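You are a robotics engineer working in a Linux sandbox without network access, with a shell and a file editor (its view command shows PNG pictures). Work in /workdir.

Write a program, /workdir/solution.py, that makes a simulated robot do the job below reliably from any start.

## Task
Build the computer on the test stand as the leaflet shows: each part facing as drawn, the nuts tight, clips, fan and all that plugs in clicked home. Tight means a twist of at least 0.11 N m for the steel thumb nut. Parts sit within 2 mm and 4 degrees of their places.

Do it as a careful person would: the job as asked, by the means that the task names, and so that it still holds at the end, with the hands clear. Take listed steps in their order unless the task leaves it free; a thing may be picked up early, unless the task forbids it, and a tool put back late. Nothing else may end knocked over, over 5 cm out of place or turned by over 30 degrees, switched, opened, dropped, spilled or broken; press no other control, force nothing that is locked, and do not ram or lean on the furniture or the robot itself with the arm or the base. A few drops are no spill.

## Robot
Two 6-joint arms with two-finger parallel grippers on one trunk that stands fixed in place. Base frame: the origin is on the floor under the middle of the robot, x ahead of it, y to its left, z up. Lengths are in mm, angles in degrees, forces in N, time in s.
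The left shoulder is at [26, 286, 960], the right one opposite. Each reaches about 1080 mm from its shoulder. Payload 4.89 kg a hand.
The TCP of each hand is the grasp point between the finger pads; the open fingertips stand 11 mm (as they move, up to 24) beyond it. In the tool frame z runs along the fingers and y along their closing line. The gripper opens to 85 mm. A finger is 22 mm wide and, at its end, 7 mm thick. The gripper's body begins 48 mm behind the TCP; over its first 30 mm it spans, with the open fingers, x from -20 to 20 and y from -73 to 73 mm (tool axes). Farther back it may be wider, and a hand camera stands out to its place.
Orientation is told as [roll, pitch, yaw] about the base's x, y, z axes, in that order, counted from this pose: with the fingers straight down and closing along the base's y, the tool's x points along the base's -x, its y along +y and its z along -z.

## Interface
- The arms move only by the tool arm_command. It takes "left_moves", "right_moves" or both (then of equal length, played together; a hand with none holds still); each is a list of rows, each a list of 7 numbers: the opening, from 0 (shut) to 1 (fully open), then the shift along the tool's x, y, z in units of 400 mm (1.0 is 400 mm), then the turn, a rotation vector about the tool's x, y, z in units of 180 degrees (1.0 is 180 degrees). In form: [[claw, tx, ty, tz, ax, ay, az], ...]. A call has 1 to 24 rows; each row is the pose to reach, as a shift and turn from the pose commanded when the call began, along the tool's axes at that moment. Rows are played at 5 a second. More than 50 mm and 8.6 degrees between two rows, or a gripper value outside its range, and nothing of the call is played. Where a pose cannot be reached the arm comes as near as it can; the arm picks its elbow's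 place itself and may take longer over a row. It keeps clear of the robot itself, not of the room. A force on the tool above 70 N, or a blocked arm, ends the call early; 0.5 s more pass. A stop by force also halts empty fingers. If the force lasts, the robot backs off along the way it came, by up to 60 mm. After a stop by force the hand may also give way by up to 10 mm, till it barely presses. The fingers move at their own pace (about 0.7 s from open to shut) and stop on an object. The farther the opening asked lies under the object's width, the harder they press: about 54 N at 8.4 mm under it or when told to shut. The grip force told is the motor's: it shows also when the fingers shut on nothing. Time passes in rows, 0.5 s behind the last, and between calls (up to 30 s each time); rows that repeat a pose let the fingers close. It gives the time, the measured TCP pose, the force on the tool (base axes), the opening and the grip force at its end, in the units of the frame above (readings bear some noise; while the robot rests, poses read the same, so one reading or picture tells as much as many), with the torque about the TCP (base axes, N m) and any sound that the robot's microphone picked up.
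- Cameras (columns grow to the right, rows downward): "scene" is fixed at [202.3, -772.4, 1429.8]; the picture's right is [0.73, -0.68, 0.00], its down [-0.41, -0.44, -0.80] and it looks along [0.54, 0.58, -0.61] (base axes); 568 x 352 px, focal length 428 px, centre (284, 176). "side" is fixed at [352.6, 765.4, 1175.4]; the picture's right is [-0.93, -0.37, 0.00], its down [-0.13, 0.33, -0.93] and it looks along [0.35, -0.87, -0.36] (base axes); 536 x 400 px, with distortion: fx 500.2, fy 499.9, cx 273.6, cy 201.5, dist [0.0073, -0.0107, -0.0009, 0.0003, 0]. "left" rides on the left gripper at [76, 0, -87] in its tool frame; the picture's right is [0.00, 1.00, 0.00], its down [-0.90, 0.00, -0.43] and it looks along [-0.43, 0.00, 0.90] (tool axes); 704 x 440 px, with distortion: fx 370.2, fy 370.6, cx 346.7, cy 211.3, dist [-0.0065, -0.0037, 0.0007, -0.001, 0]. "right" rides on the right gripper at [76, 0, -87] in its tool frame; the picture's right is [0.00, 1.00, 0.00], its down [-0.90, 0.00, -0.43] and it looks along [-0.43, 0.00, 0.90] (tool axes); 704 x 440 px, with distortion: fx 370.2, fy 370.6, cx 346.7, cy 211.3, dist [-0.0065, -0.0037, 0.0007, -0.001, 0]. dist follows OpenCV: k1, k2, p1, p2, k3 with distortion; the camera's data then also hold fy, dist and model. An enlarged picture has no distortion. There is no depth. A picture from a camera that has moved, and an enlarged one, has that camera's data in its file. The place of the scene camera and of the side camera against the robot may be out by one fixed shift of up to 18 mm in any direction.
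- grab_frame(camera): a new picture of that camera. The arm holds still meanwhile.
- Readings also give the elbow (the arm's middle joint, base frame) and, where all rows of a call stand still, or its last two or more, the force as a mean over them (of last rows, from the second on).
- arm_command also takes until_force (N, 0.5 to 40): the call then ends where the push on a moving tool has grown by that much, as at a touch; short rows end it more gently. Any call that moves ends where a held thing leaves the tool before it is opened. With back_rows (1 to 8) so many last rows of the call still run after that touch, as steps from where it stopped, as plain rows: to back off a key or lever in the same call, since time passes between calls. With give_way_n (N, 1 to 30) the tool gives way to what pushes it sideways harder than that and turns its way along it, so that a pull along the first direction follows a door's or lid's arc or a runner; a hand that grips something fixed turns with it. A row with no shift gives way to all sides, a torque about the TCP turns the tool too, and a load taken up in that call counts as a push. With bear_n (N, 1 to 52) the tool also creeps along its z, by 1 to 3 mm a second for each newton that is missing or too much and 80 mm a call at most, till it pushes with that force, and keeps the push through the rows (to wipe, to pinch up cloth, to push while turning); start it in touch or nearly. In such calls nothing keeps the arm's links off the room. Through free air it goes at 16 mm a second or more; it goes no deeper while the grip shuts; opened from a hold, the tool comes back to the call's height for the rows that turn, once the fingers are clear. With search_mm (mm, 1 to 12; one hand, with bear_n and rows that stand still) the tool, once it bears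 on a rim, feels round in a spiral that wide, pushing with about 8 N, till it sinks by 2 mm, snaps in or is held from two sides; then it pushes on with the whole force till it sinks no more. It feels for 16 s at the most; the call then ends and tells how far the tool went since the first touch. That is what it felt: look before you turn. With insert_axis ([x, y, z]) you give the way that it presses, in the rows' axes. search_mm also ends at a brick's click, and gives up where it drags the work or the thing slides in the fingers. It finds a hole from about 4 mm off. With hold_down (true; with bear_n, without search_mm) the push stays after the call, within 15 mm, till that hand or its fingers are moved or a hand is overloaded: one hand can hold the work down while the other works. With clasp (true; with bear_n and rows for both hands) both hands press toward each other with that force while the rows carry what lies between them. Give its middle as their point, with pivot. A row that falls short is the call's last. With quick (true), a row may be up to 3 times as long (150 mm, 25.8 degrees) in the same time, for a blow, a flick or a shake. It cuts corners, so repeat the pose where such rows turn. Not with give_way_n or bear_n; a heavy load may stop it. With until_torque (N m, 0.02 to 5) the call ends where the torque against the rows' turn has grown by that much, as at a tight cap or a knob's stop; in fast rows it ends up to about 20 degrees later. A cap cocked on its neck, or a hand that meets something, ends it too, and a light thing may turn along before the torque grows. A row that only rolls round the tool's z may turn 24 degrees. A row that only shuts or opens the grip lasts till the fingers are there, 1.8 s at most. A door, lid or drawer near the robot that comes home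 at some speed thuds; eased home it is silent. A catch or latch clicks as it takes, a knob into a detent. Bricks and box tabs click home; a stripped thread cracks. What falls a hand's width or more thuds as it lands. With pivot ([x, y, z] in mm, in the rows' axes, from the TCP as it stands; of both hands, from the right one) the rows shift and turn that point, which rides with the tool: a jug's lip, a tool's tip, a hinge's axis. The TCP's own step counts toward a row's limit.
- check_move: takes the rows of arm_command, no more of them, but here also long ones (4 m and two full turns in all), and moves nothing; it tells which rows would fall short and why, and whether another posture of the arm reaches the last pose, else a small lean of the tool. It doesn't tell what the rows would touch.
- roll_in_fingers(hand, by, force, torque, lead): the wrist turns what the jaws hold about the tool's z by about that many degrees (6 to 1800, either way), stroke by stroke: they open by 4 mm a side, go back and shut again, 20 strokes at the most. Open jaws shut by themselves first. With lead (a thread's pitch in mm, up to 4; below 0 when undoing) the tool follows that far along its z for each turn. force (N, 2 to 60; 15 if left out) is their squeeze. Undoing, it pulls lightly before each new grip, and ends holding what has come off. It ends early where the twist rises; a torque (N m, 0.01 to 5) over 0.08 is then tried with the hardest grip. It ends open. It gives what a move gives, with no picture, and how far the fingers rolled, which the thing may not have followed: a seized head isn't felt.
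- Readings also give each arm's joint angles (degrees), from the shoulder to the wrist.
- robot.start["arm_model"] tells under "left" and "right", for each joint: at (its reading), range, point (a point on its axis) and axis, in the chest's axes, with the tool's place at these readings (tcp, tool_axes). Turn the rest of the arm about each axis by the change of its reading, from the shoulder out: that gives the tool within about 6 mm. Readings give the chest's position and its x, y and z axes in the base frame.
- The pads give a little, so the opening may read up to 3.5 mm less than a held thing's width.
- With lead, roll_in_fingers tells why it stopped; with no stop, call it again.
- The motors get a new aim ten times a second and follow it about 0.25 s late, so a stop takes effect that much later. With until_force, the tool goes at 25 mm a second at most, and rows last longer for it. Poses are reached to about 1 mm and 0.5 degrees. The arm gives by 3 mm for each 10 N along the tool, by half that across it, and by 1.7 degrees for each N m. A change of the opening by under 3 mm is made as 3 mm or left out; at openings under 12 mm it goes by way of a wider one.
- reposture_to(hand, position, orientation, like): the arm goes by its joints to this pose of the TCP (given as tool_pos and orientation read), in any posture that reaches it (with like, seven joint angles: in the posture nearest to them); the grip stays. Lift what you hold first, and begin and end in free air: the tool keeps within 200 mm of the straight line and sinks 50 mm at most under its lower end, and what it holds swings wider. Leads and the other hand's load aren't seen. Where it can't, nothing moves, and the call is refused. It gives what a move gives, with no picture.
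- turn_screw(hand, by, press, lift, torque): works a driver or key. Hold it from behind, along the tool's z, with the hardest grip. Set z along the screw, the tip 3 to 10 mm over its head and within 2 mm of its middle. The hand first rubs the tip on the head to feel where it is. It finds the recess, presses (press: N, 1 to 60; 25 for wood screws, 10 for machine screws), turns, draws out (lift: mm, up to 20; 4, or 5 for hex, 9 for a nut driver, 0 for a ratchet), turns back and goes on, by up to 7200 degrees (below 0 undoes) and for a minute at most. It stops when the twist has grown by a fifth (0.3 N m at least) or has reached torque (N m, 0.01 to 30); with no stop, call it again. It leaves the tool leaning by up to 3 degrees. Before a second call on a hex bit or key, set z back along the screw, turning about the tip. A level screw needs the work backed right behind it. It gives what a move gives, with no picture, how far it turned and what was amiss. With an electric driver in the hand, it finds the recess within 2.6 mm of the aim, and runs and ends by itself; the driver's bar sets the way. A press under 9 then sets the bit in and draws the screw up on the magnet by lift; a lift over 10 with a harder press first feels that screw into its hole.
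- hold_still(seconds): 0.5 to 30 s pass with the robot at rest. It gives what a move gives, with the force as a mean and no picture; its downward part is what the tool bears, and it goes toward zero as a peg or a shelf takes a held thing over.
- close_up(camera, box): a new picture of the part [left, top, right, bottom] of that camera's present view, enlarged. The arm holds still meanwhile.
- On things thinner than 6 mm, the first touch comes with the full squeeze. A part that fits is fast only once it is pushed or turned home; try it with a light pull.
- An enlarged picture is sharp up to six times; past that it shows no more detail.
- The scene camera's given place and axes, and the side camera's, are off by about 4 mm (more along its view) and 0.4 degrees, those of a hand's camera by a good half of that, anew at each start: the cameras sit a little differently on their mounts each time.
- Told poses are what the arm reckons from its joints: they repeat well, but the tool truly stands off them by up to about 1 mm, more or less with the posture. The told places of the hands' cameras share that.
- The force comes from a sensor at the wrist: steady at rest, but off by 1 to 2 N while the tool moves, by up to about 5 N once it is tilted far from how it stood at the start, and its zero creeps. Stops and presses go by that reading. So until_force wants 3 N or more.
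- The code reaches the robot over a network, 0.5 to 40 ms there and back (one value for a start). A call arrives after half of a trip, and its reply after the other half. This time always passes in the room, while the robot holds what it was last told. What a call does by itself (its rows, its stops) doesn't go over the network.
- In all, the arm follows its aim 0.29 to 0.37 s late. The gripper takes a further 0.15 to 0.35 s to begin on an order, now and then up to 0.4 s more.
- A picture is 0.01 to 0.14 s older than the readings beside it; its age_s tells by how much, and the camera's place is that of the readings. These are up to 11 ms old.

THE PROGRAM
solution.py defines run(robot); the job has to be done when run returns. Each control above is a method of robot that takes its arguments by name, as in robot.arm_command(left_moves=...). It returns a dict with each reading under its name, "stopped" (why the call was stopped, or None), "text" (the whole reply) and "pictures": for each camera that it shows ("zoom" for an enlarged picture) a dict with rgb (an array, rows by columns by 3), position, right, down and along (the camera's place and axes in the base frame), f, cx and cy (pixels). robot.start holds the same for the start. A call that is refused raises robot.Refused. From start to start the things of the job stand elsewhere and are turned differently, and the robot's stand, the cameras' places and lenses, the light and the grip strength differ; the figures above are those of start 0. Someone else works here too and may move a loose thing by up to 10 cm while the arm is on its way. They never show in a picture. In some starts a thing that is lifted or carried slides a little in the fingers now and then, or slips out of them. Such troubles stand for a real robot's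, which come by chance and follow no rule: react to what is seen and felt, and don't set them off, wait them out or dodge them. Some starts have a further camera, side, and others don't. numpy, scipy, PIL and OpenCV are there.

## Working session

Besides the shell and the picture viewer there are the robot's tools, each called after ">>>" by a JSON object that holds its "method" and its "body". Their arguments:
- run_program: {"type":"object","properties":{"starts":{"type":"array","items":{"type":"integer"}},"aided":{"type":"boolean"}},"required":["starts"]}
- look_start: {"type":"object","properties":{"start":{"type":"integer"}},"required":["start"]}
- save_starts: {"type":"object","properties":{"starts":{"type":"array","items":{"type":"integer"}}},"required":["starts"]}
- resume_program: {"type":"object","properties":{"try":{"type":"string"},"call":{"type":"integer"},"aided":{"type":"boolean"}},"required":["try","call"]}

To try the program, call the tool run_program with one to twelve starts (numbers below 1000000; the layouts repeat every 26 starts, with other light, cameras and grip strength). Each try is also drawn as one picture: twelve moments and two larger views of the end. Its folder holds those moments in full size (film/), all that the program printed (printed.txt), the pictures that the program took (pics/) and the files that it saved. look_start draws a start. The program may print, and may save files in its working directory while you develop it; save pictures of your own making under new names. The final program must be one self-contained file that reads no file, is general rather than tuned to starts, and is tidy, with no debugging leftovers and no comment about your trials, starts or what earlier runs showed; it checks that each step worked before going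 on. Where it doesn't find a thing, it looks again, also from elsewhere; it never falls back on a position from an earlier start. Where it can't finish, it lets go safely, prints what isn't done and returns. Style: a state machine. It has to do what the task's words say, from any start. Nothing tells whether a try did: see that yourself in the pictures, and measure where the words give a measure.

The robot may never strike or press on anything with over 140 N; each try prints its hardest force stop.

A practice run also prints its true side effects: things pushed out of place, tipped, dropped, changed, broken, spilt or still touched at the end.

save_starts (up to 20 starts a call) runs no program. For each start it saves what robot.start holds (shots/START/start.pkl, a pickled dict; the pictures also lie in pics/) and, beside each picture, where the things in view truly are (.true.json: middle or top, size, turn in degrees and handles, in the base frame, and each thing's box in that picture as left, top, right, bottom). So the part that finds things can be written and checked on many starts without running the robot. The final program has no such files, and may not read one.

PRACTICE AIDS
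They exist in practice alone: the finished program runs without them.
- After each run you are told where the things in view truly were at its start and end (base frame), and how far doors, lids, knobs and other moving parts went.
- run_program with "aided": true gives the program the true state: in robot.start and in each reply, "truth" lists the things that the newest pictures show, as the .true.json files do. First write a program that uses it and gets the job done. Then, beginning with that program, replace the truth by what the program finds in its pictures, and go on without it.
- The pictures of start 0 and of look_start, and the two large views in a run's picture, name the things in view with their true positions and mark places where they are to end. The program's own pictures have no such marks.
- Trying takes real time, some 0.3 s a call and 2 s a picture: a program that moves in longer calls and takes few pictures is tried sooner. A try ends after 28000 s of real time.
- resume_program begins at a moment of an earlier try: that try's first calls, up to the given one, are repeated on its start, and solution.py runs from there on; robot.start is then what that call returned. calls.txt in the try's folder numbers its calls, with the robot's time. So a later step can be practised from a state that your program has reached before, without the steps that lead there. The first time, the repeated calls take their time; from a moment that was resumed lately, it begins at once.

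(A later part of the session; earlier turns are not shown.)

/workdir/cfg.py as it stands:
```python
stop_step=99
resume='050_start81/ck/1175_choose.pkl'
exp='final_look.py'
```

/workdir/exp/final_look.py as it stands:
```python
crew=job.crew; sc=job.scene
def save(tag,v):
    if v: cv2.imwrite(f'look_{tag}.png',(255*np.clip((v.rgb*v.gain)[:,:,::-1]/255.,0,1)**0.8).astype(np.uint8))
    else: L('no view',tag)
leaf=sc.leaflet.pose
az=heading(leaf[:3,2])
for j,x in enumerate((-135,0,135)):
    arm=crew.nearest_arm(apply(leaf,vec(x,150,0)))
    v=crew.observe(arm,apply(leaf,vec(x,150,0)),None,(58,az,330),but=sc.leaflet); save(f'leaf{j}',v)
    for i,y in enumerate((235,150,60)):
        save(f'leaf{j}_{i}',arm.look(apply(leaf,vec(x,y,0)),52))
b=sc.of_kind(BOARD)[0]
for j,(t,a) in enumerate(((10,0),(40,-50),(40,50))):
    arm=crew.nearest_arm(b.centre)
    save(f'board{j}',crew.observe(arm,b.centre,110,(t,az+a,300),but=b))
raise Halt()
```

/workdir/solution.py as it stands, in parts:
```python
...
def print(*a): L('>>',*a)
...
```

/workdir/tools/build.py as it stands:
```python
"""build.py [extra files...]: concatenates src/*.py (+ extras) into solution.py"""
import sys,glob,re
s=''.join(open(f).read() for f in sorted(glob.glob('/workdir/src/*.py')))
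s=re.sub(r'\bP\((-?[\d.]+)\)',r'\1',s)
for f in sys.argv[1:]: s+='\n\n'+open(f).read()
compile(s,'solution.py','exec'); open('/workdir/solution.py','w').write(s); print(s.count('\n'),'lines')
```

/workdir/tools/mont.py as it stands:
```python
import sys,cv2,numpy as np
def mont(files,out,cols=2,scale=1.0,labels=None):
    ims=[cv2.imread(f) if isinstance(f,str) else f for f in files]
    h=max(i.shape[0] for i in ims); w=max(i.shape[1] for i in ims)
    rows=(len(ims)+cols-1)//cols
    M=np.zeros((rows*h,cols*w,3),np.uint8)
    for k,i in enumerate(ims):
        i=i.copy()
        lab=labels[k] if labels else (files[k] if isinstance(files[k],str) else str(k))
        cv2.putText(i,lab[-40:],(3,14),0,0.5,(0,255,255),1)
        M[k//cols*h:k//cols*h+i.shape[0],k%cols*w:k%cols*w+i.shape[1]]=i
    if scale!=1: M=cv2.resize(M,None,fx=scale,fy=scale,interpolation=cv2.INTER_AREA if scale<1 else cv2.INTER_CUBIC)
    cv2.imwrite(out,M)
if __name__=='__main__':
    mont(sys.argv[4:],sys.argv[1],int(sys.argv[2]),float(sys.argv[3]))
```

>>> {"method": "resume_program", "body": {"try": "050_start81", "call": 1175}}

```text
start 81: the program ran to its end; ended at 2724 s after 0 calls; force stops 0; side effects: none; picture: runs/052_start81/film.png
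truly, at the start (base frame, mm): mainboard middle [883.0, 263.0, 766.0], turned -180.0 degrees; processor middle [697.0, -3.0, 756.0], turned 5.0 degrees; finned cooler middle [693.0, -106.0, 758.0], turned -92.0 degrees; steel thumb nut middle [767.0, 74.0, 747.0], turned -75.0 degrees; steel thumb nut middle [842.0, -42.0, 751.0], turned 102.0 degrees; steel thumb nut middle [909.0, -100.0, 751.0], turned 5.0 degrees; steel thumb nut middle [735.0, 289.0, 745.0], turned 104.0 degrees; storage stick middle [679.0, -366.0, 745.0], turned 91.0 degrees; cooler clip middle [685.0, 295.0, 746.0], turned 61.0 degrees; cooler clip middle [830.0, 40.0, 746.0], turned -111.0 degrees; cooler fan middle [682.0, -245.0, 747.0], turned 139.0 degrees; desktop memory module middle [890.0, -453.0, 764.0], turned -90.0 degrees; desktop memory module middle [890.0, -491.0, 764.0], turned -90.0 degrees; power module middle [652.0, -367.0, 749.0], turned -179.0 degrees; network card middle [807.0, -175.0, 750.0], turned -136.0 degrees; graphics card middle [854.0, -578.0, 748.0], turned -27.0 degrees
truly, at the end (base frame, mm): mainboard middle [864.0, -120.0, 773.0], turned -90.0 degrees; processor middle [912.0, -97.0, 767.0], turned -90.0 degrees; finned cooler middle [912.0, -97.0, 788.0], turned 90.0 degrees; steel thumb nut middle [948.0, -17.0, 765.0], turned 1.0 degrees; steel thumb nut middle [782.0, -17.0, 765.0], turned 101.0 degrees; steel thumb nut middle [782.0, -223.0, 765.0], turned -72.0 degrees; steel thumb nut middle [948.0, -223.0, 765.0], turned 16.0 degrees; storage stick middle [862.0, -79.0, 767.0], turned -90.0 degrees; cooler clip middle [912.0, -144.0, 793.0], turned 61.0 degrees; cooler clip middle [912.0, -52.0, 793.0], turned 52.0 degrees; cooler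 fan middle [912.0, -97.0, 809.0], turned 180.0 degrees; desktop memory module middle [876.0, -172.0, 777.0], turned -90.0 degrees; desktop memory module middle [876.0, -193.0, 777.0], turned -90.0 degrees; power module middle [869.0, -220.0, 780.0], turned -91.0 degrees; network card middle [831.0, -69.0, 783.0], turned -90.0 degrees; graphics card middle [804.0, -94.0, 790.0], turned -90.0 degrees
Traceback (most recent call last):
  File "solution.py", line 3486, in run
    if cfg.get('exp'): exec(open('/workdir/exp/'+cfg['exp']).read(),globals())
                       ~~~~^^^^^^^^^^^^^^^^^^^^^^^^^^^^^^^^^^^^^^^^^^^^^^^^^^^
  File "<string>", line 1, in <module>
NameError: name 'job' is not defined

step 19 calls 1175 t 0 real 0 cpu 2 mem 88
```

```bash
cd /workdir; sed -i '1s/.*/job=D.job; crew=job.crew; sc=job.scene/' exp/final_look.py; head -2 exp/final_look.py
```

```text
job=D.job; crew=job.crew; sc=job.scene
def save(tag,v):
```

>>> {"method": "resume_program", "body": {"try": "050_start81", "call": 1175}}

```text
start 81: the program ran to its end; ended at 2757 s after 23 calls; force stops 0; side effects: none; picture: runs/053_start81/film.png
truly, at the start (base frame, mm): mainboard middle [883.0, 263.0, 766.0], turned -180.0 degrees; processor middle [697.0, -3.0, 756.0], turned 5.0 degrees; finned cooler middle [693.0, -106.0, 758.0], turned -92.0 degrees; steel thumb nut middle [767.0, 74.0, 747.0], turned -75.0 degrees; steel thumb nut middle [842.0, -42.0, 751.0], turned 102.0 degrees; steel thumb nut middle [909.0, -100.0, 751.0], turned 5.0 degrees; steel thumb nut middle [735.0, 289.0, 745.0], turned 104.0 degrees; storage stick middle [679.0, -366.0, 745.0], turned 91.0 degrees; cooler clip middle [685.0, 295.0, 746.0], turned 61.0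 degrees; cooler clip middle [830.0, 40.0, 746.0], turned -111.0 degrees; cooler fan middle [682.0, -245.0, 747.0], turned 139.0 degrees; desktop memory module middle [890.0, -453.0, 764.0], turned -90.0 degrees; desktop memory module middle [890.0, -491.0, 764.0], turned -90.0 degrees; power module middle [652.0, -367.0, 749.0], turned -179.0 degrees; network card middle [807.0, -175.0, 750.0], turned -136.0 degrees; graphics card middle [854.0, -578.0, 748.0], turned -27.0 degrees
truly, at the end (base frame, mm): mainboard middle [864.0, -120.0, 773.0], turned -90.0 degrees; finned cooler middle [912.0, -97.0, 788.0], turned 90.0 degrees; steel thumb nut middle [948.0, -17.0, 765.0], turned 1.0 degrees; steel thumb nut middle [782.0, -17.0, 765.0], turned 101.0 degrees; steel thumb nut middle [782.0, -223.0, 765.0], turned -72.0 degrees; steel thumb nut middle [948.0, -223.0, 765.0], turned 16.0 degrees; storage stick middle [862.0, -79.0, 767.0], turned -90.0 degrees; cooler clip middle [912.0, -144.0, 793.0], turned 61.0 degrees; cooler clip middle [912.0, -52.0, 793.0], turned 52.0 degrees; cooler fan middle [912.0, -97.0, 809.0], turned 180.0 degrees; desktop memory module middle [876.0, -172.0, 777.0], turned -90.0 degrees; desktop memory module middle [876.0, -193.0, 777.0], turned -90.0 degrees; power module middle [869.0, -220.0, 780.0], turned -91.0 degrees; network card middle [831.0, -69.0, 783.0], turned -90.0 degrees; graphics card middle [804.0, -94.0, 790.0], turned -90.0 degrees; diagnostic card middle [778.0, -79.0, 781.0], turned -90.0 degrees
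step 19 calls 1198 t 2757 real 30 cpu 1 mem 102
```

```bash
cd /workdir; echo "stop_step=99" > cfg.py; ls runs/053_start81; r=runs/053_start81; python tools/mont.py v/leaf.png 3 0.9 $r/look_leaf0_0.png $r/look_leaf1_0.png $r/look_leaf2_0.png $r/look_leaf0_1.png $r/look_leaf1_1.png $r/look_leaf2_1.png $r/look_leaf0_2.png $r/look_leaf1_2.png $r/look_leaf2_2.png; python tools/mont.py v/built.png 2 1.2 $r/look_board0.png $r/look_board1.png $r/look_board2.png $r/look_leaf1.png
```

```text
calls.txt
film
film.png
log.txt
look_board0.png
look_board1.png
look_board2.png
look_leaf0.png
look_leaf0_0.png
look_leaf0_1.png
look_leaf0_2.png
look_leaf1.png
look_leaf1_0.png
look_leaf1_1.png
look_leaf1_2.png
look_leaf2.png
look_leaf2_0.png
look_leaf2_1.png
look_leaf2_2.png
pics
printed.txt
replies.pkl
solution.py
```

View /workdir/v/leaf.png

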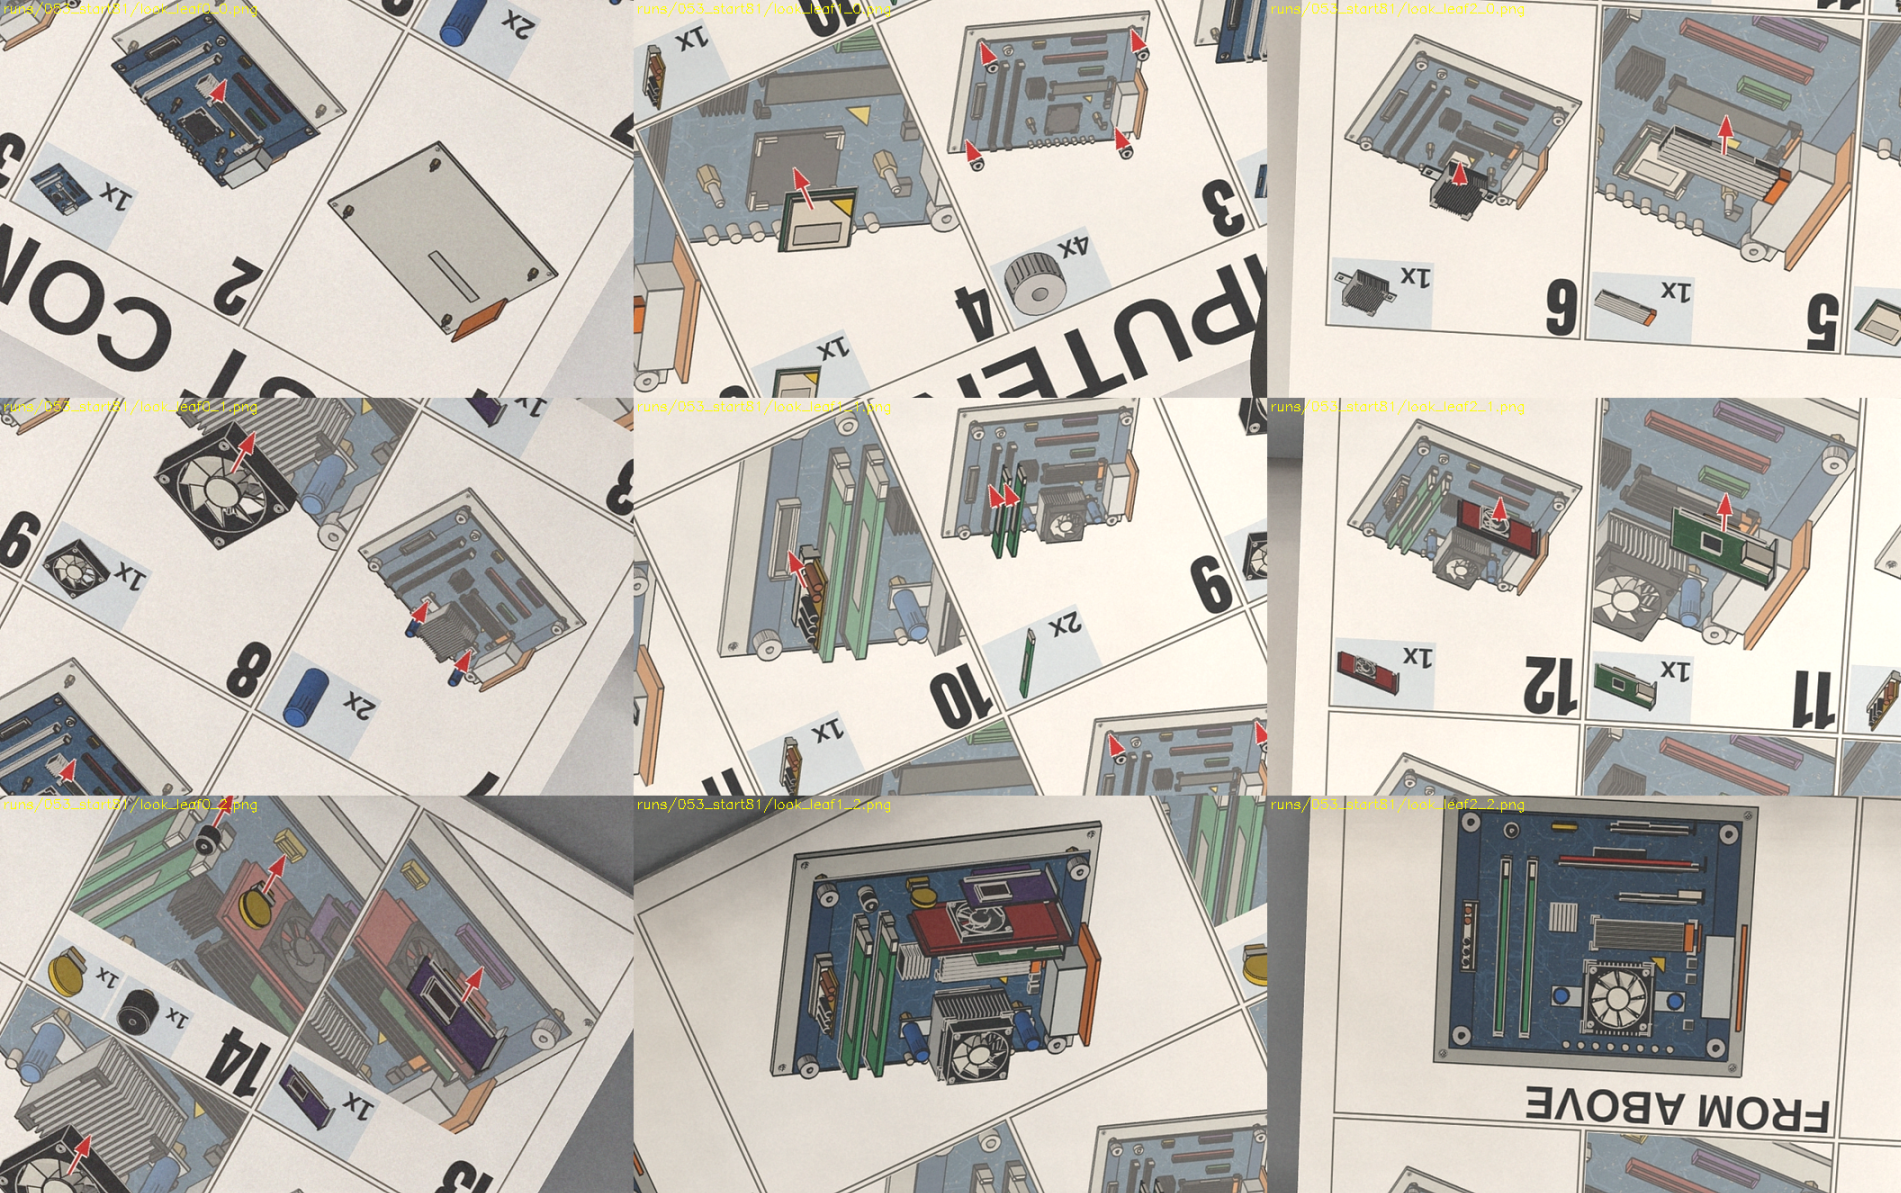

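View /workdir/v/built.png

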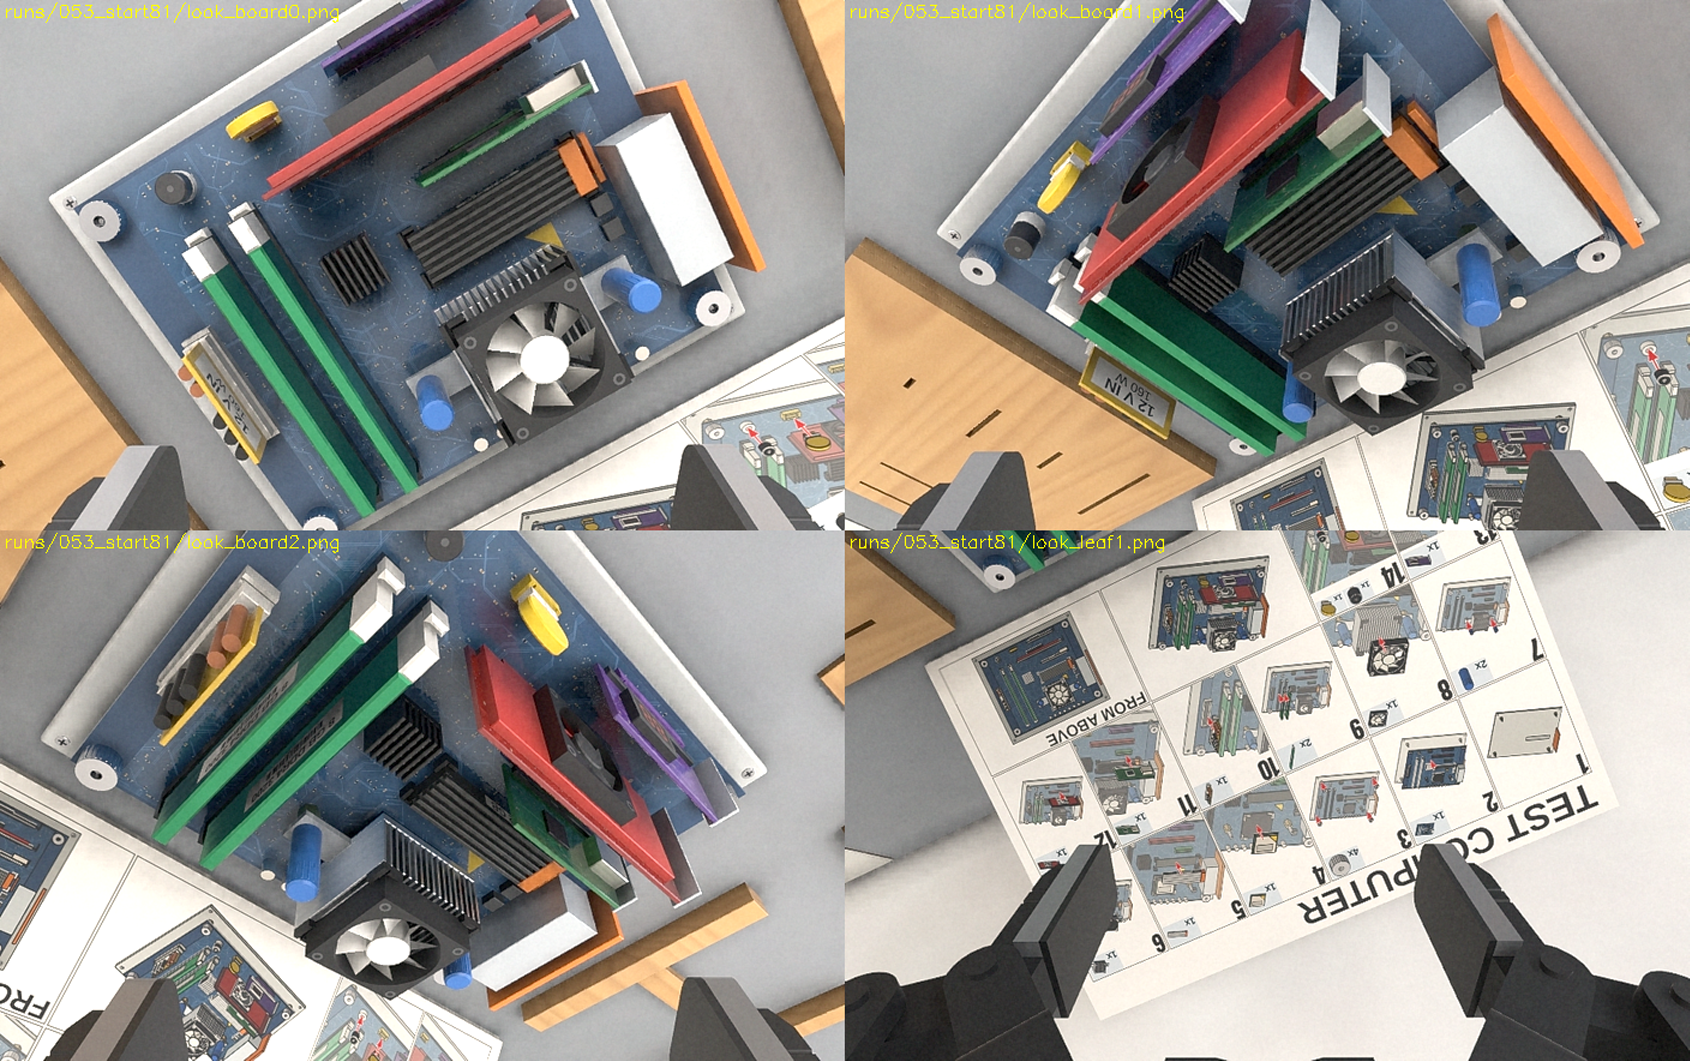

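```bash
cd /workdir; export OMP_NUM_THREADS=1; cp -r src old/src_ctx19a; python tools/build.py; python -m pyflakes solution.py 2>&1 | head; grep -n -i -E 'open\(|pickle|imwrite|truth|debug|todo|layout|start [0-9]|earlier|trial|\bP\(' solution.py | head -20; echo; grep -n '#' solution.py | grep -v -E '^[0-9]+:# -----' ; awk '{ if (length($0)>140) print FILENAME": "FNR": "length($0) }' solution.py; python - <<'E'
import ast,builtins,re,collections
src=open('/workdir/solution.py').read(); t=ast.parse(src)
names=collections.Counter(n.id for n in ast.walk(t) if isinstance(n,ast.Name) and isinstance(n.ctx,ast.Load))
attrs=collections.Counter(n.attr for n in ast.walk(t) if isinstance(n,ast.Attribute) and isinstance(n.ctx,ast.Load))
for n in t.body:
    if isinstance(n,(ast.FunctionDef,ast.ClassDef)) and not names[n.name]: print('unused top',n.name)
    if isinstance(n,ast.Assign):
        for x in ast.walk(n):
            if isinstance(x,ast.Name) and isinstance(x.ctx,ast.Store) and not names[x.id]: print('unused const',x.id)
    if isinstance(n,ast.ClassDef):
        for m in n.body:
            if isinstance(m,ast.FunctionDef) and not attrs[m.name] and not m.name.startswith('__'): print('unused method',n.name,m.name)
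for n in ast.walk(t):
    if isinstance(n,ast.Attribute) and isinstance(n.ctx,ast.Store) and not attrs[n.attr]: print('unread attr',n.attr,n.lineno)
    if isinstance(n,ast.FunctionDef):
        loads={x.id for x in ast.walk(n) if isinstance(x,ast.Name) and isinstance(x.ctx,ast.Load)}
        for x in ast.walk(n):
            if isinstance(x,ast.Name) and isinstance(x.ctx,ast.Store) and x.id not in loads and x.id!='_': print('unused local',n.name,x.id,x.lineno)
        for a in n.args.args:
            if a.arg not in loads and a.arg!='self': print('unused arg',n.name,a.arg)
import symtable
g={}; exec(compile(src,'s','exec'),g)
def walk(s):
    for y in s.get_symbols():
        if y.is_global() and y.is_referenced() and y.get_name() not in g and not hasattr(builtins,y.get_name()): print('UNDEFINED',s.get_name(),y.get_name())
    for c in s.get_children(): walk(c)
walk(symtable.symtable(src,'s','exec'))
E
```

```text
3360 lines
python3.13: No module named pyflakes

14:# Geometry.  Poses are 4x4 matrices; lengths are in mm and angles in degrees.
140:# Arm kinematics: base turn, three parallel joints and a wrist.
216:# Shapes: every thing is a set of coloured convex solids.
356:# The parts.  Each part's axes are the board's once it is fitted; its origin is the middle of what plugs in.
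357:# Colours are given for a picture that is balanced so that the bench top is mid grey.
592:# Pictures, and fitting shapes to their edges.
905:# Keeping clear: oriented boxes and the gaps between them.
990:# Kinds of things: how they lie, how they can be held, and where they go.
1226:# The leaflet's steps, each with its seat: the mainboard's in the stand's frame, all others in the board's.
1235:# Finding things: templates are tried on the view from above, and the best places are fitted.
1491:# The scene: what is where.
1494:# Boxes in the stand's frame: the benches, the wall, the leaflet's prop, and the neighbours' work on either side.
1504:# The share of its edges that close views confirm of a thing that is really there.
1817:# One arm with its hand and camera.
2001:# Travel through free air.
2008:# Routes to try: the height over the cruise's, how far the hand backs off at either end, and whether it goes by its home.
2106:# Calibrating a hand's camera.
2137:# Planning: which hand takes a part, how, and by what way it comes to its seat.
2144:# What is up as a nut is turned over in stages: it is stood on its rim, and then let go leaning, so that it falls flat.
2548:# Both arms in the scene: getting about and looking.
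2551:# Changes to a wished view's tilt, azimuth and range, the smallest first.
2710:# Handling: picking up, laying down, passing over, fitting, pressing and tightening.
3069:# The job, as a state machine.
3075:# Ever wider searches of the whole bench: the views' tilt and turn, and the shift of their places.
3077:# Pairs of views of the place where a thing was lost: their tilt, their turn to either side, and their range.
solution.py: 1464: 142
solution.py: 1642: 142
solution.py: 1674: 148
solution.py: 1747: 143
solution.py: 2291: 146
solution.py: 2354: 144
solution.py: 2395: 143
solution.py: 2695: 142
unused method Arm reaches
unused method Job calibrate
unused method Job choose
unused method Job carry
unused method Job recover
unused method Job finish
unused top run
unread attr force 1862
unread attr share 739
unread attr quality 848
UNDEFINED top axis
UNDEFINED top kind
UNDEFINED top places
UNDEFINED top height
UNDEFINED top place
UNDEFINED top retreats
UNDEFINED top by_home
UNDEFINED top k
UNDEFINED top x
UNDEFINED top y
```

```bash
cd /workdir; cat src/m_plan.py
```

```text
# ----------------------------------------------------------------------------
# Planning: which hand takes a part, how, and by what way it comes to its seat.
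# ----------------------------------------------------------------------------

MOST_TILT = 66.0
HOVER, LIFT = 5.0, 35.0
AWKWARD, DEAD_END = 26.0, 120.0
NUT_WIDTH, LEAST_HOLD = 16.0, 6.6
# What is up as a nut is turned over in stages: it is stood on its rim, and then let go leaning, so that it falls flat.
NUT_STAGES = [unit(vec(1, 0, -0.2)), unit(vec(1, 0, 1.3))]
TURNS = Rotation.random(900, random_state=1).as_matrix()


def fingertip_heights(tools, widths):
    """How high the lowest corner of the fingertips stands at each tool pose."""
    x, y, z, height = np.moveaxis(tools[..., 2, :], -1, 0)
    return height + z * fingertip_reach(widths) - 11 * np.abs(x) - (widths / 2 + 9) * np.abs(y)


class Site:
    """Poses at which one hand may take a part or let it go, with what each grasp costs at each of them.

    Reach is worked out for all grasps at once, room only for those that come into question.
    At a tight site the fingers may graze things, and the hand makes do with less room.
    """

    def __init__(self, arm, grasps, poses, obstacles, floor, lift, retreat, tight=False):
        self.arm, self.grasps, self.obstacles, self.retreat = arm, grasps, obstacles, retreat
        self.finger_gap, self.body_gap, self.spread = (-0.4, 1.0, 7.0) if tight else (0.6, 4.0, 13.0)
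        self.tools = poses @ grasps.tools[:, None]
        tilts = angle_between(self.tools[..., :3, 2], -EZ)
        usable = (tilts < MOST_TILT) & (fingertip_heights(self.tools, grasps.widths[:, None]) > floor + self.finger_gap)
        tools = self.tools[usable]
        ease = np.min([arm.kinematics.ease(t) for t in (tools, shifted(tools, EZ * lift), backed(tools, retreat))], 0)
        self.costs = np.full(tilts.shape, np.inf)
        self.costs[usable] = np.where(ease > JOINT_MARGIN, (tilts[usable] / 25) ** 2 + 12 / np.maximum(ease, 1), np.inf)
        self.checked = np.zeros(len(tilts), bool)

    def check(self, rows):
        """Add what lack of room costs these grasps."""
        rows = rows[~self.checked[rows]]
        self.checked[rows] = True
        for width in np.unique(self.grasps.widths[rows]):
            alike = rows[self.grasps.widths[rows] == width]
            row, column = np.nonzero(np.isfinite(self.costs[alike]))
            if len(row):
                self.costs[alike[row], column] += self._room_costs(self.tools[alike[row], column], width)

    def _room_costs(self, tools, width):
        costs = np.full(len(tools), np.inf)
        narrow = Boxes.at(finger_spans(width + 4, width), tools).gaps(self.obstacles, 3)
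        fits = narrow > self.finger_gap
        if fits.any():
            tools, narrow = tools[fits], narrow[fits]
            wide = Boxes.at(finger_spans(min(width + 13, FULL_OPENING)), tools).gaps(self.obstacles, 1)
            body = Boxes.joined([Boxes.at(body_spans(min(width + self.spread, FULL_OPENING)), tools)] + [
                link_boxes(self.arm.kinematics, self.arm.kinematics.solve(t)) for t in (tools, backed(tools, self.retreat))])
            body = body.gaps(self.obstacles, 12)
            cramped = 4 / np.maximum(narrow, 0.8) + 8 * np.maximum(0.8 - narrow, 0) + 1.5 * (wide < 0.5) + 3 * np.maximum(4 - body, 0)
            costs[fits] = np.where(body > self.body_gap, cramped + 12 / np.maximum(body, 1), np.inf)
        return costs

    def tool(self, row):
        return self.tools[row, self.costs[row].argmin()]


def cheapest_grasps(sites, count=1, limit=np.inf):
    """The cheapest grasps that fit at all the sites, one of each group, as (cost, row)."""
    grasps, checked = sites[0].grasps, np.zeros(len(sites[0].checked), bool)
    chunk = max(24, 240 // max(site.costs.shape[1] for site in sites))
    while True:
        totals = grasps.costs + sum(site.costs.min(1) for site in sites)
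        order = np.argsort(totals)[:np.sum(totals < limit)]
        sure = order[checked[order]]
        leaders = sure[np.sort(np.unique(grasps.groups[sure], return_index=True)[1])][:count]
        bound = totals[leaders[-1]] if len(leaders) == count else limit
        rows = order[~checked[order] & (totals[order] + 2.3 * len(sites) < bound)][:chunk]
        if not len(rows):
            return [(totals[row], row) for row in leaders]
        checked[rows] = True
        for site in sites:
            site.check(rows)
            rows = rows[np.isfinite(site.costs[rows].min(1))]


class Way:
    """A hand's way to a part or with it: the tool's pose at its end, the grasp, and what all that follows costs.

    seats tells that it ends in the part's seat; shift is by how much the fingertips then move the part, from behind or on_top.
    """

    def __init__(self, cost, arm, tool, grasp, seats=False, shift=None, on_top=False):
        self.cost, self.arm, self.tool, self.grasp = cost, arm, tool, grasp
        self.seats, self.shift, self.on_top = seats, shift, on_top


def cheapest(ways):
    return min((way for way in ways if way), key=lambda way: way.cost, default=None)


class Planner:
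    """Finds ways in a scene; when pressed, it makes do with less room."""

    def __init__(self, scene, arms):
        self.scene, self.arms = scene, arms
        self.pressed = False

    def other(self, arm):
        return self.arms[arm is self.arms[0]]

    def pick_site(self, arm, thing, placed=None, tight=False, rough=None):
        """Each grasp's cost at a thing where it lies, or at another place; what failed on it before costs more."""
        poses = thing.pose[None] if rough else thing.kind.equals(thing.pose if placed is None else placed)
        site = Site(arm, rough or thing.kind.grasps, poses, self.scene.obstacles([thing]), self.scene.level,
                    LIFT / 2 if tight else LIFT, APPROACH, tight)
        site.costs += self._failures(site, thing)
        return site

    @staticmethod
    def _failures(site, thing):
        """What likeness to the grasps that have failed on a thing costs at a site."""
        misses = [distance(site.tools, tool) for tool in thing.failed_grasps]
        return sum(5 * np.exp(-(shift / 8) ** 2 - (turn / 25) ** 2) for shift, turn in misses)

    def seat_sites(self, thing, seat):
        """Each arm's site at a seat; they are tight if no hand has room there, or if the job is pressed."""
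        sites = {arm: self.seat_site(arm, thing, seat, thing.kind.grasps) for arm in self.arms}
        if self.pressed or not any(cheapest_grasps([site]) for site in sites.values()):
            return {arm: self.seat_site(arm, thing, seat, thing.kind.grasps, True) for arm in self.arms}
        return sites

    def seat_site(self, arm, thing, seat, grasps, tight=False):
        kind, rise = thing.kind, thing.kind.entry + HOVER + 8
        turns = pose(rotation=yaws(48)) if kind is NUT else kind.symmetries
        return Site(arm, grasps, shifted(seat, kind.drop * EZ) @ turns, self.scene.obstacles([thing]),
                    seat[2, 3] - 45, rise - kind.drop, rise, tight)

    @staticmethod
    def _way(cost, site, row, thing):
        grasps = site.grasps
        return Way(cost, site.arm, site.tool(row), Grasp(thing, inverse(grasps.tools[row]), grasps.widths[row], grasps.exact))

    def _direct(self, picks, seats, thing):
        best = None
        for pick in sorted(picks, key=lambda site: site.costs.min()):
            for cost, row in cheapest_grasps([pick, seats[pick.arm]], limit=best.cost if best else np.inf):
                best = self._way(cost, pick, row, thing)
        return best

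    def _free_spots(self, thing, up):
        return self.scene.free_spots(thing, up, [arm.kinematics.base for arm in self.arms])

    def _way_aside(self, thing, tight=False, rough=None):
        picks = [self.pick_site(arm, thing, None, tight, rough) for arm in self.arms]
        ways = [self._way(cost, site, row, thing) for site in picks for cost, row in cheapest_grasps([site], 10)]
        return next((way for way in sorted(ways, key=lambda way: way.cost) if self.way_down(way.arm, way.grasp, way.tool @ way.grasp.hold)), None)

    def way_aside(self, thing):
        """The best way to take a thing up in order to lay it on a free spot; if need be a tight or rough grasp, or a nudge."""
        way = self._way_aside(thing)
        if not (way and way.cost < AWKWARD):
            way = cheapest([way, self._way_aside(thing, True)])
        if thing.kind is BOARD or (way and way.cost < AWKWARD):
            return way
        rough = rough_grasps(thing.kind.shape, thing.pose)
        if rough:
            rough.costs += 4 * len(thing.failed_grasps)
        return cheapest([way, rough and self._way_aside(thing, True, rough), self.way_to_nudge(thing)])

    @staticmethod
    def _next_stage(thing, lain):
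        """For a nut that is not upright, what is to be up when it is let go next, in a list."""
        return [up for up in NUT_STAGES if thing.kind is NUT and up[2] > lain[2, 2] + 0.45][:1]

    def way_to_turn(self, thing):
        """The best way to take up a nut that is not upright, so that it can be turned by a stage."""
        ways = []
        for up, arm in itertools.product(self._next_stage(thing, thing.pose), self.arms):
            pick = self.pick_site(arm, thing)
            spots = shifted(self._free_spots(thing, up)[0].reshape(-1, SPOT_YAWS, 4, 4)[::9].reshape(-1, 4, 4), 3.5 * EZ)
            down = Site(arm, NUT.grasps, spots, self.scene.obstacles([thing]), self.scene.level, 20, 20)
            ways += [self._way(cost, pick, row, thing) for cost, row in cheapest_grasps([pick, down])]
        return cheapest(ways)

    def _free_shifts(self, thing):
        """The shifts over the bench in which a thing meets nothing, as (what they and the pick after them cost, shift).

        Where the bench is free under it, the thing will lie flat afterwards.
        """
        shape, obstacles, flat = thing.kind.shape, self.scene.obstacles([thing]), levelled(thing.kind, thing.pose)
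        flat = shifted(flat, (self.scene.level - apply(flat, shape.vertices)[:, 2].min()) * EZ)

        def room(placed, shifts):
            return Boxes.at(shape.hull, shifted(placed, shifts + 2 * EZ), 0).gaps(obstacles, 2)[0]

        ways = direction(heading(self.scene.stand.pose[:3, 0]) + np.arange(0, 360, 22.5))
        for shift in np.concatenate([span * ways for span in (12, 25, 50, 85, 130)]):
            inside = all(low < x < high for x, (low, high) in zip(self.scene.local(thing.centre + shift), FREE_BENCH[:2]))
            if inside and room(thing.pose, np.outer(np.linspace(0, 1, 16), shift)) > room(thing.pose, 0) - 1:
                placed = shifted(flat if room(flat, shift) > 0 else thing.pose, shift)
                picks = [self.pick_site(arm, thing, placed) for arm in self.arms]
                yield min([cost for site in picks for cost, _ in cheapest_grasps([site])] + [60]) + length(shift) / 20, shift

    def way_to_nudge(self, thing):
        """The best way to push or drag a thing, with shut fingertips, to where a hand gets at it more easily.

        Fingertips may slide on a smooth top, so each failure makes dragging dearer.
        """
        foot = thing.centre * (1, 1, 0) + apply(thing.pose, thing.kind.shape.vertices)[:, 2].min() * EZ
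        obstacles, ways = self.scene.obstacles([thing]), []
        shifts = sorted(self._free_shifts(thing), key=lambda choice: choice[0])
        for (onward, shift), on_top in itertools.product(shifts, (False, True)):
            basic = 6 + onward / 2 + 6 * on_top * len(thing.failed_grasps)
            if (on_top and length(shift) > 100) or (ways and basic + 4 + 2 * on_top > cheapest(ways).cost):
                continue
            frame = pose(foot, rot(EZ, heading(shift)))
            tips, stroke = nudges(thing.kind.shape, inverse(frame) @ thing.pose, on_top), shift + 4 * unit(shift)
            for arm in self.arms:
                sites = [Site(arm, tips, shifted(frame, share * stroke)[None], obstacles, foot[2], 0, 25, True) for share in (0, 0.33, 0.67, 1)]
                sites[0].costs += 6 * self._failures(sites[0], thing)
                ways += [Way(basic + cost / 4, arm, sites[0].tool(row), None, shift=stroke, on_top=on_top)
                         for cost, row in cheapest_grasps(sites)]
        return cheapest(ways)

    def way_to_seat(self, thing, seat):
        """The best way to take a thing up so that it reaches its seat, directly or by way of the other hand."""
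        picks = [self.pick_site(arm, thing) for arm in self.arms]
        seats = self.seat_sites(thing, seat)
        best = self._direct(picks, seats, thing)
        if thing.kind in (BOARD, NUT) or (best and best.cost < AWKWARD):
            return best
        for pick in picks:
            givers = cheapest_grasps([pick], 70)
            takers = self._takers(seats[self.other(pick.arm)], thing) if givers else []
            for cost, row in givers:
                if not takers or (best and cost + takers[0][0] + 4 > best.cost):
                    break
                way = self._way(cost, pick, row, thing)
                meeting = self._handover(pick.arm, way.grasp, takers, best.cost - cost if best else np.inf)
                if meeting:
                    way.cost += meeting.cost
                    best = cheapest([best, way])
        return best

    def way_on(self, arm, seat):
        """Where a held thing goes next on its way to a seat: into it, to the other hand, or down for a better grasp."""
        grasp = arm.grasp
        passable = grasp.exact and grasp.thing.kind not in (BOARD, NUT)
        way = self.way_in(arm, grasp, seat) if grasp.exact else None
        if passable and not (way and way.cost < AWKWARD):
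            way = cheapest([way, self.way_over(arm, seat)])
        way = way or self.way_down(arm, grasp, grasp.thing.pose, seat)
        if passable and not (way and way.cost < DEAD_END):
            return self.way_over(arm, seat, and_back=True) or way
        return way

    def way_in(self, arm, grasp, seat):
        """The tool's pose at the seat for a grasp that is had already."""
        site = self.seat_site(arm, grasp.thing, seat, Grasps.single(inverse(grasp.hold), grasp.width), True)
        return cheapest(Way(cost, arm, shifted(site.tool(0), -grasp.thing.kind.drop * EZ), grasp, True) for cost, _ in cheapest_grasps([site]))

    def _ways_down(self, arm, grasp, up):
        """For each yaw the best way to a free spot, as (way, the thing's pose there); fingers that stand out let it fall a little."""
        thing = grasp.thing
        spots, costs = self._free_spots(thing, up)
        if not len(spots):
            return []
        grounds = np.min(spots[:, 2, :3] @ thing.kind.shape.vertices.T, axis=1) + spots[:, 2, 3]
        falls = np.maximum(grounds + 0.3 - fingertip_heights(spots @ inverse(grasp.hold), grasp.width), 0)
        site = Site(arm, Grasps.single(inverse(grasp.hold), grasp.width), shifted(spots, falls[:, None] * EZ),
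                    self.scene.obstacles([thing]), self.scene.level, 20, 20, True)
        site.check(np.arange(1))
        costs = np.where(falls < 15, site.costs[0] + costs + falls, np.inf)
        best = costs.reshape(-1, SPOT_YAWS).argmin(0) * SPOT_YAWS + np.arange(SPOT_YAWS)
        return [(Way(costs[k], arm, site.tools[0, k], grasp), spots[k]) for k in best if np.isfinite(costs[k])]

    def way_down(self, arm, grasp, lain, seat=None):
        """The way to a free spot where a held thing will lie as it has lain, and from which it best gets to a seat.

        A nut that is not upright is turned by a stage, if its grasp allows that.
        """
        thing, up = grasp.thing, grasp.thing.kind.side_up(lain)
        ups = [up, lain[2, :3]] if grasp.exact and angle_between(up, lain[2, :3]) > 8 else [lain[2, :3], up]
        stage = self._next_stage(thing, lain)
        ways = next(filter(None, (self._ways_down(arm, grasp, side) for side in stage + ups)), [])
        if seat is not None and not stage:
            seats = self.seat_sites(thing, seat)
            for way, spot in ways:
                picks = [self.pick_site(user, thing, spot) for user in self.arms]
                onward = self._direct(picks, seats, thing)
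                way.cost += min(onward.cost, 60) if onward else DEAD_END + self._unhandiness(picks, spot, seat, thing)
        return cheapest(way for way, _ in ways)

    @staticmethod
    def _unhandiness(picks, placed, seat, thing):
        """For a thing with no direct way to its seat: how hard it is to take up, or for the board, how far it has yet to turn."""
        if thing.kind is BOARD:
            return distance(placed, seat)[1] / 4
        return min([cost for site in picks for cost, _ in cheapest_grasps([site])] + [DEAD_END])

    def way_over(self, giver, seat, and_back=False):
        """The other hand's way to take over what the giver holds, to fit it or to give it back in a better grasp.

        The way's tool pose fixes where the two hands meet.
        """
        thing = giver.grasp.thing
        takers = self._takers(self.seat_sites(thing, seat)[giver if and_back else self.other(giver)], thing)
        return self._handover(giver, giver.grasp, self._go_betweens(takers, thing) if and_back and takers else takers)

    def _go_betweens(self, takers, thing):
        """Grasps from which one of the takers can take over, in the takers' form."""
        grasps = thing.kind.grasps
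        order = np.argsort(grasps.costs)
        rows = order[np.unique(grasps.groups[order], return_index=True)[1]]
        tools, widths = grasps.tools[rows], grasps.widths[rows]
        onward = [cost + self._crowding(Grasp(thing, inverse(tool), width), tools, widths) for cost, tool, width in takers[:24:3]]
        return list(zip(grasps.costs[rows] + np.min(onward, 0), tools, widths))

    @staticmethod
    def _crowding(grasp, tools, widths):
        """What nearness to a hand in a grasp costs a second hand at tool poses in the thing's frame."""
        opened, costs = min(grasp.width + 14, FULL_OPENING), np.zeros(len(tools))
        first = Boxes.at(finger_spans(opened, grasp.width) + body_spans(opened), inverse(grasp.hold))
        for width in np.unique(widths):
            alike = widths == width
            gaps = Boxes.at(finger_spans(width + 14, width) + body_spans(width + 14), tools[alike]).gaps(first, 12)
            costs[alike] = np.where(gaps > 2.2, 16 / np.maximum(gaps, 1), np.inf)
        return costs

    @staticmethod
    def _takers(site, thing):
        """Grasps that fit at a seat, as (cost, tool in the thing's frame, width), the cheapest first."""
        return [(cost, like @ site.grasps.tools[row], site.grasps.widths[row])
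                for cost, row in cheapest_grasps([site], 240 // len(thing.kind.symmetries)) for like in thing.kind.symmetries]

    def _handover(self, giver, grasp, takers, limit=np.inf):
        if not takers:
            return None
        costs, tools, widths = map(np.array, zip(*takers))
        costs += self._crowding(grasp, tools, widths)
        for k in np.argsort(costs)[:4]:
            if costs[k] + 3 < limit:
                taking = Grasp(grasp.thing, inverse(tools[k]), widths[k])
                for cost, meeting in self._meeting(giver, grasp, taking):
                    return Way(costs[k] + cost, self.other(giver), meeting @ tools[k], taking)
        return None

    def _meeting(self, giver, giving, taking):
        """Yields (cost, pose of the thing) for places over the bench at which both hands can hold it."""
        taker, shape = self.other(giver), giving.thing.kind.shape
        hands = ((giver, inverse(giving.hold)), (taker, inverse(taking.hold)))
        tilts = np.array([angle_between(TURNS @ tool[:3, 2], -EZ) for _, tool in hands])
        turns = np.argsort(tilts.max(0))[:160]
        places, place_costs = self.scene.meeting_places()
        poses = pose(places[:, None] - TURNS[turns] @ shape.centre, TURNS[turns]).reshape(-1, 4, 4)
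        ease = np.min([arm.kinematics.ease(backed(poses @ tool, way)) for arm, tool in hands for way in (0, APPROACH + 10)], 0)
        costs = (place_costs[:, None] + (tilts.max(0)[turns] / 50) ** 2).ravel() + 25 / np.maximum(ease, 1)
        usable = np.flatnonzero(ease > 8)
        usable = usable[np.argsort(costs[usable])][:60]
        if not len(usable):
            return
        obstacles = self.scene.obstacles([giving.thing])
        postures = [arm.kinematics.solve(poses[usable] @ tool) for arm, tool in hands]
        apart = [arm.kinematics.solve(backed(poses[usable] @ tool, APPROACH + 10)) for arm, tool in hands]
        bodies = [giver.boxes(postures[0], giving.width + 14, giving), giver.boxes(apart[0], giving.width + 14),
                  taker.boxes(postures[1], taking.width + 14), taker.boxes(apart[1], taking.width + 14)]
        gaps = np.min([body.gaps(obstacles, 25) for body in bodies], 0)
        for k in np.flatnonzero(gaps > 20):
            links = [link_boxes(arm.kinematics, q[k:k + 1]) for (arm, _), q in zip(hands, postures)]
            if min(links[0].gaps(taker.boxes(postures[1][k], 40), 25)[0], links[1].gaps(giver.boxes(postures[0][k], 40), 25)[0]) > 20:
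                yield costs[usable[k]], poses[usable[k]]

    def _leaning_site(self, arm, thing, point, width, leans, sides, heights, count):
        """A site for fingertips over a point of a thing, leaning and shifted along their width, at many yaws.

        The pads always reach down to LEAST_HOLD over the point.
        """
        tools, costs = [], []
        for lean, side, height in itertools.product(leans, sides, heights):
            turn = rot(EY, lean) @ FINGERS_DOWN
            tips = vec(side + 5 * turn[0, 2], 0, height + 11 * abs(turn[2, 0]))
            across, _, beyond = (LEAST_HOLD * EZ - tips) @ turn
            if abs(across) < 11 and beyond < 0:
                tools.append(pose(tips - turn[:, 2] * fingertip_reach(width), turn))
                costs.append((side / 4) ** 2 + height / 2 + (lean / 20) ** 2)
        rows = np.arange(len(tools))
        grasps = Grasps(np.array(tools), np.full(len(rows), width), np.array(costs), rows)
        site = Site(arm, grasps, pose(point, yaws(count)), self.scene.obstacles([thing]), point[2] - 1, 14, 14, True)
        for chunk in np.array_split(rows, math.ceil(len(rows) / 5)):
            site.check(chunk)
        return site

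    def way_to_press(self, thing):
        """The best pose of shut fingers on the top of a thing that sits in its seat."""
        top = apply(thing.pose, EZ * thing.kind.shape.high[2])
        sites = [self._leaning_site(arm, thing, top, 0.0, range(-30, 31, 5), [0], [0], 24) for arm in self.arms]
        return cheapest(Way(cost, site.arm, site.tool(row), None) for site in sites for cost, row in cheapest_grasps([site]))

    def strokes(self, arm, nut):
        """The best arc over which a hand can turn a nut on its stud: (cost, tool at the arc's start, degrees)."""
        arcs = []
        for choices in (([0], [0], [2]), (range(-33, 34, 2), range(-9, 10, 3), (2, 3, 4))):
            site = self._leaning_site(arm, nut, nut.pose[:3, 3], NUT_WIDTH, *choices, 72)
            for stroke in (10, 15, 20, 30, 40, 60, 90, 135, 180, 270):
                worst = np.max([np.roll(site.costs, k, 1) for k in range(stroke // 5 + 1)], 0) + site.grasps.costs[:, None]
                arcs.append((worst.min() + 300 / stroke, site.tools.reshape(-1, 4, 4)[worst.argmin()], stroke))
            if min(arc[0] for arc in arcs) < 12:
                break
        return min(arcs, key=lambda arc: arc[0])
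```

```bash
cd /workdir; grep -n -E '\.share\b|\.quality\b|\.reaches\(|\.force\b' src/*.py tools/*.py exp/wrap.py | cut -c1-200; for n in 1464 1642 1674 1747 2695; do sed -n "${n}p" solution.py; done; sed -n 728,745p solution.py; sed -n 838,900p solution.py
```

```text
src/e_fit.py:151:        self.edge, self.share = edges[which[keep]], share[keep]
src/e_fit.py:260:        self.pose, self.quality, self.count, self.spread = placed, quality, count, spread
src/j_arm.py:49:        self.force = vec(*reply[self.name + "_ft_force"])
tools/pfit.py:34:        F=sorted((fit_shape(sh,T,s.views[:8],reach,budget=200,finest=1.5) for T in inits),key=lambda f:-f.quality)
tools/pfit.py:35:        print(s.name,'start q',[round(f.quality,2) for f in F[:5]],np.round(F[0].pose[:3,3],1)); C['pose'][s.key]=F[0].pose if s.name!='finger' else np.eye(4)
tools/pfit.py:68:                    d=Dg[k][s.edge]; d=d[:,0]*(1-s.share)[:,None,None]+d[:,1]*s.share[:,None,None]
tools/t_pad.py:30:                d=D[v.opening][s.edge]; d=d[:,0]*(1-s.share)[:,None,None]+d[:,1]*s.share[:,None,None]
exp/wrap.py:75:        if len(poses)>2: L('    ','seek' if k else 'at',arm.pose[:3,3]-D.bear[:3,3],rot_vector(arm.pose@inverse(D.bear)),'F',arm.force,'STOPPED'*bool(r))
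exp/wrap.py:76:    elif 'until_force' in k: L('  feel',k,bool(r),arm.pose[:3,3]-poses[-1][:3,3],'F',arm.force)
    fits = [fit_shape(kind.shape, start, views, 2.5, (start, stiffness((8, 8, 0.8), (0.5, 0.5, 10))), others, budget=250) for start in starts]
        costs = 80 / np.maximum(rooms, 1) + length(places - self.stand.pose[:3, 3]) / 200 + 20 * (length((places - thing.centre)[:, :2]) < 50)
            raised = [(view, apply(board.pose, 2 * EZ), radius) for view, middle, reach in sights if length(middle - board.centre) < reach + radius]
            starts += [spun(kind, best[1], rot(axis, lean)) for axis in (EX, EY, EZ) for lean in (18, -18) if abs(best[1][2, :3] @ axis) < 0.8]
            if other.loose and not other.exact and other.boxes().gaps(thing.boxes(), 22)[0] < 22 and len(best_views(views, other.centre)) > 1:
        marks = np.arange(1.0, bounds[-1], 3.0)
        which = np.searchsorted(bounds, marks) - 1
        share = (marks - bounds[which]) / lengths[which]
        tangents = (ends[:, 1] - ends[:, 0])[which]
        points = ends[which, 0] + share[:, None] * tangents
        pixels, depth = view.project(points)
        keep = view.holds(pixels, 4) & (depth > 20)
        if region is not None:
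            keep &= np.linalg.norm(points - region[0], axis=1) < region[1]
        keep = np.flatnonzero(keep)
        keep = keep[::max(1, len(keep) // (2 * budget))]
        self.edge, self.share = edges[which[keep]], share[keep]
        self.points, self.pixels, self.depth = points[keep], pixels[keep], depth[keep]
        along = view.project(self.points + tangents[keep] * 1e-3)[0] - self.pixels
        along /= np.maximum(np.linalg.norm(along, axis=1, keepdims=True), 1e-12)
        self.across = np.column_stack([-along[:, 1], along[:, 0]])

    def _keep_visible(self, bodies):
            matrix += jacobian.T @ (jacobian * weight[:, None])
            target += jacobian.T @ (weight * found)
        change = np.linalg.solve(matrix, target)
    return change, matrix


class Fit:
    """The result of fitting: the pose, the share of edges confirmed, and the spread left in mm and degrees."""

    def __init__(self, placed, quality, count, spread):
        self.pose, self.quality, self.count, self.spread = placed, quality, count, spread


def fit_shape(shape, start, views, reach, prior=None, others=(), region=None, budget=500, finest=0.6):
    """Lay a shape's edges on those in the views, from a start that is within reach (mm).

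    prior is (pose, information); region is (point, radius) and limits the edges used.
    """
    anchor, information = prior if prior is not None else (start, stiffness(3 * reach, 12))
    placed, matrix = start, information
    reaches = [reach]
    while reaches[-1] > finest:
        reaches.append(max(reaches[-1] * 0.5, finest))
    for reach in reaches:
        pivot = apply(placed, shape.centre) if region is None else region[0]
        found = [EdgeSamples(shape, placed, view, reach, others, budget, region) for view in views]
        terms = [(samples, samples.jacobian(pivot)) for samples in found if samples.count > 3]
        bias = information @ change_between(placed, anchor, pivot)
        change, matrix = anneal(terms, information, bias, 0.6 * reach)
        placed = moved(placed, change, pivot)
    quality, count = edge_quality(shape, placed, views, others, region, budget, finest / 2)
    return Fit(placed, quality, count, np.sqrt(np.diag(np.linalg.inv(matrix))))


def edge_quality(shape, placed, views, others=(), region=None, budget=500, tolerance=0.3):
    """The share of a placed shape's edges that the views confirm, and the number of samples behind that."""
    total = weight = 0.0
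    for view in views:
        samples = EdgeSamples(shape, placed, view, tolerance, others, budget, region)
        if samples.count:
            pixels = max(1.2, tolerance * view.focal / float(np.median(samples.depth)))
            total += float(samples.clear @ np.minimum(samples.agreement(pixels) / 0.5, 1))
            weight += float(samples.clear.sum())
    return total / max(weight, 1.0), int(weight)


def colour_quality(shape, placed, views, others=()):
    """How well the faces of a placed shape show their colours, from 0 to 1; small patches count much."""
    colours, matches = [np.zeros((0, 3))], [np.zeros(0)]
    for view in views:
        corners = np.clip(view.project(apply(placed, shape.corners))[0], 0, (view.width - 1, view.height - 1))
        xs, ys = np.linspace(corners.min(0), corners.max(0), 36).T
        pixels = np.stack(np.meshgrid(xs, ys), -1).reshape(-1, 2)
        _, owner, colour, normal = trace([(shape, placed)] + list(others) + view.blockers, view, pixels)
        seen = owner == 0
        if seen.any() and np.ptp(corners, axis=0).min() > 2:
            colours.append(colour[seen])
            expected = expected_features(colour[seen], normal[seen])
            matches.append(colour_match(view.sample(pixels[seen], 1), expected) * view.novelty(pixels[seen], colour[seen]))
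    _, patch, sizes = np.unique(np.concatenate(colours), axis=0, return_inverse=True, return_counts=True)
    if not len(sizes):
        return 0.0
    means = np.bincount(patch.ravel(), np.concatenate(matches)) / sizes
```

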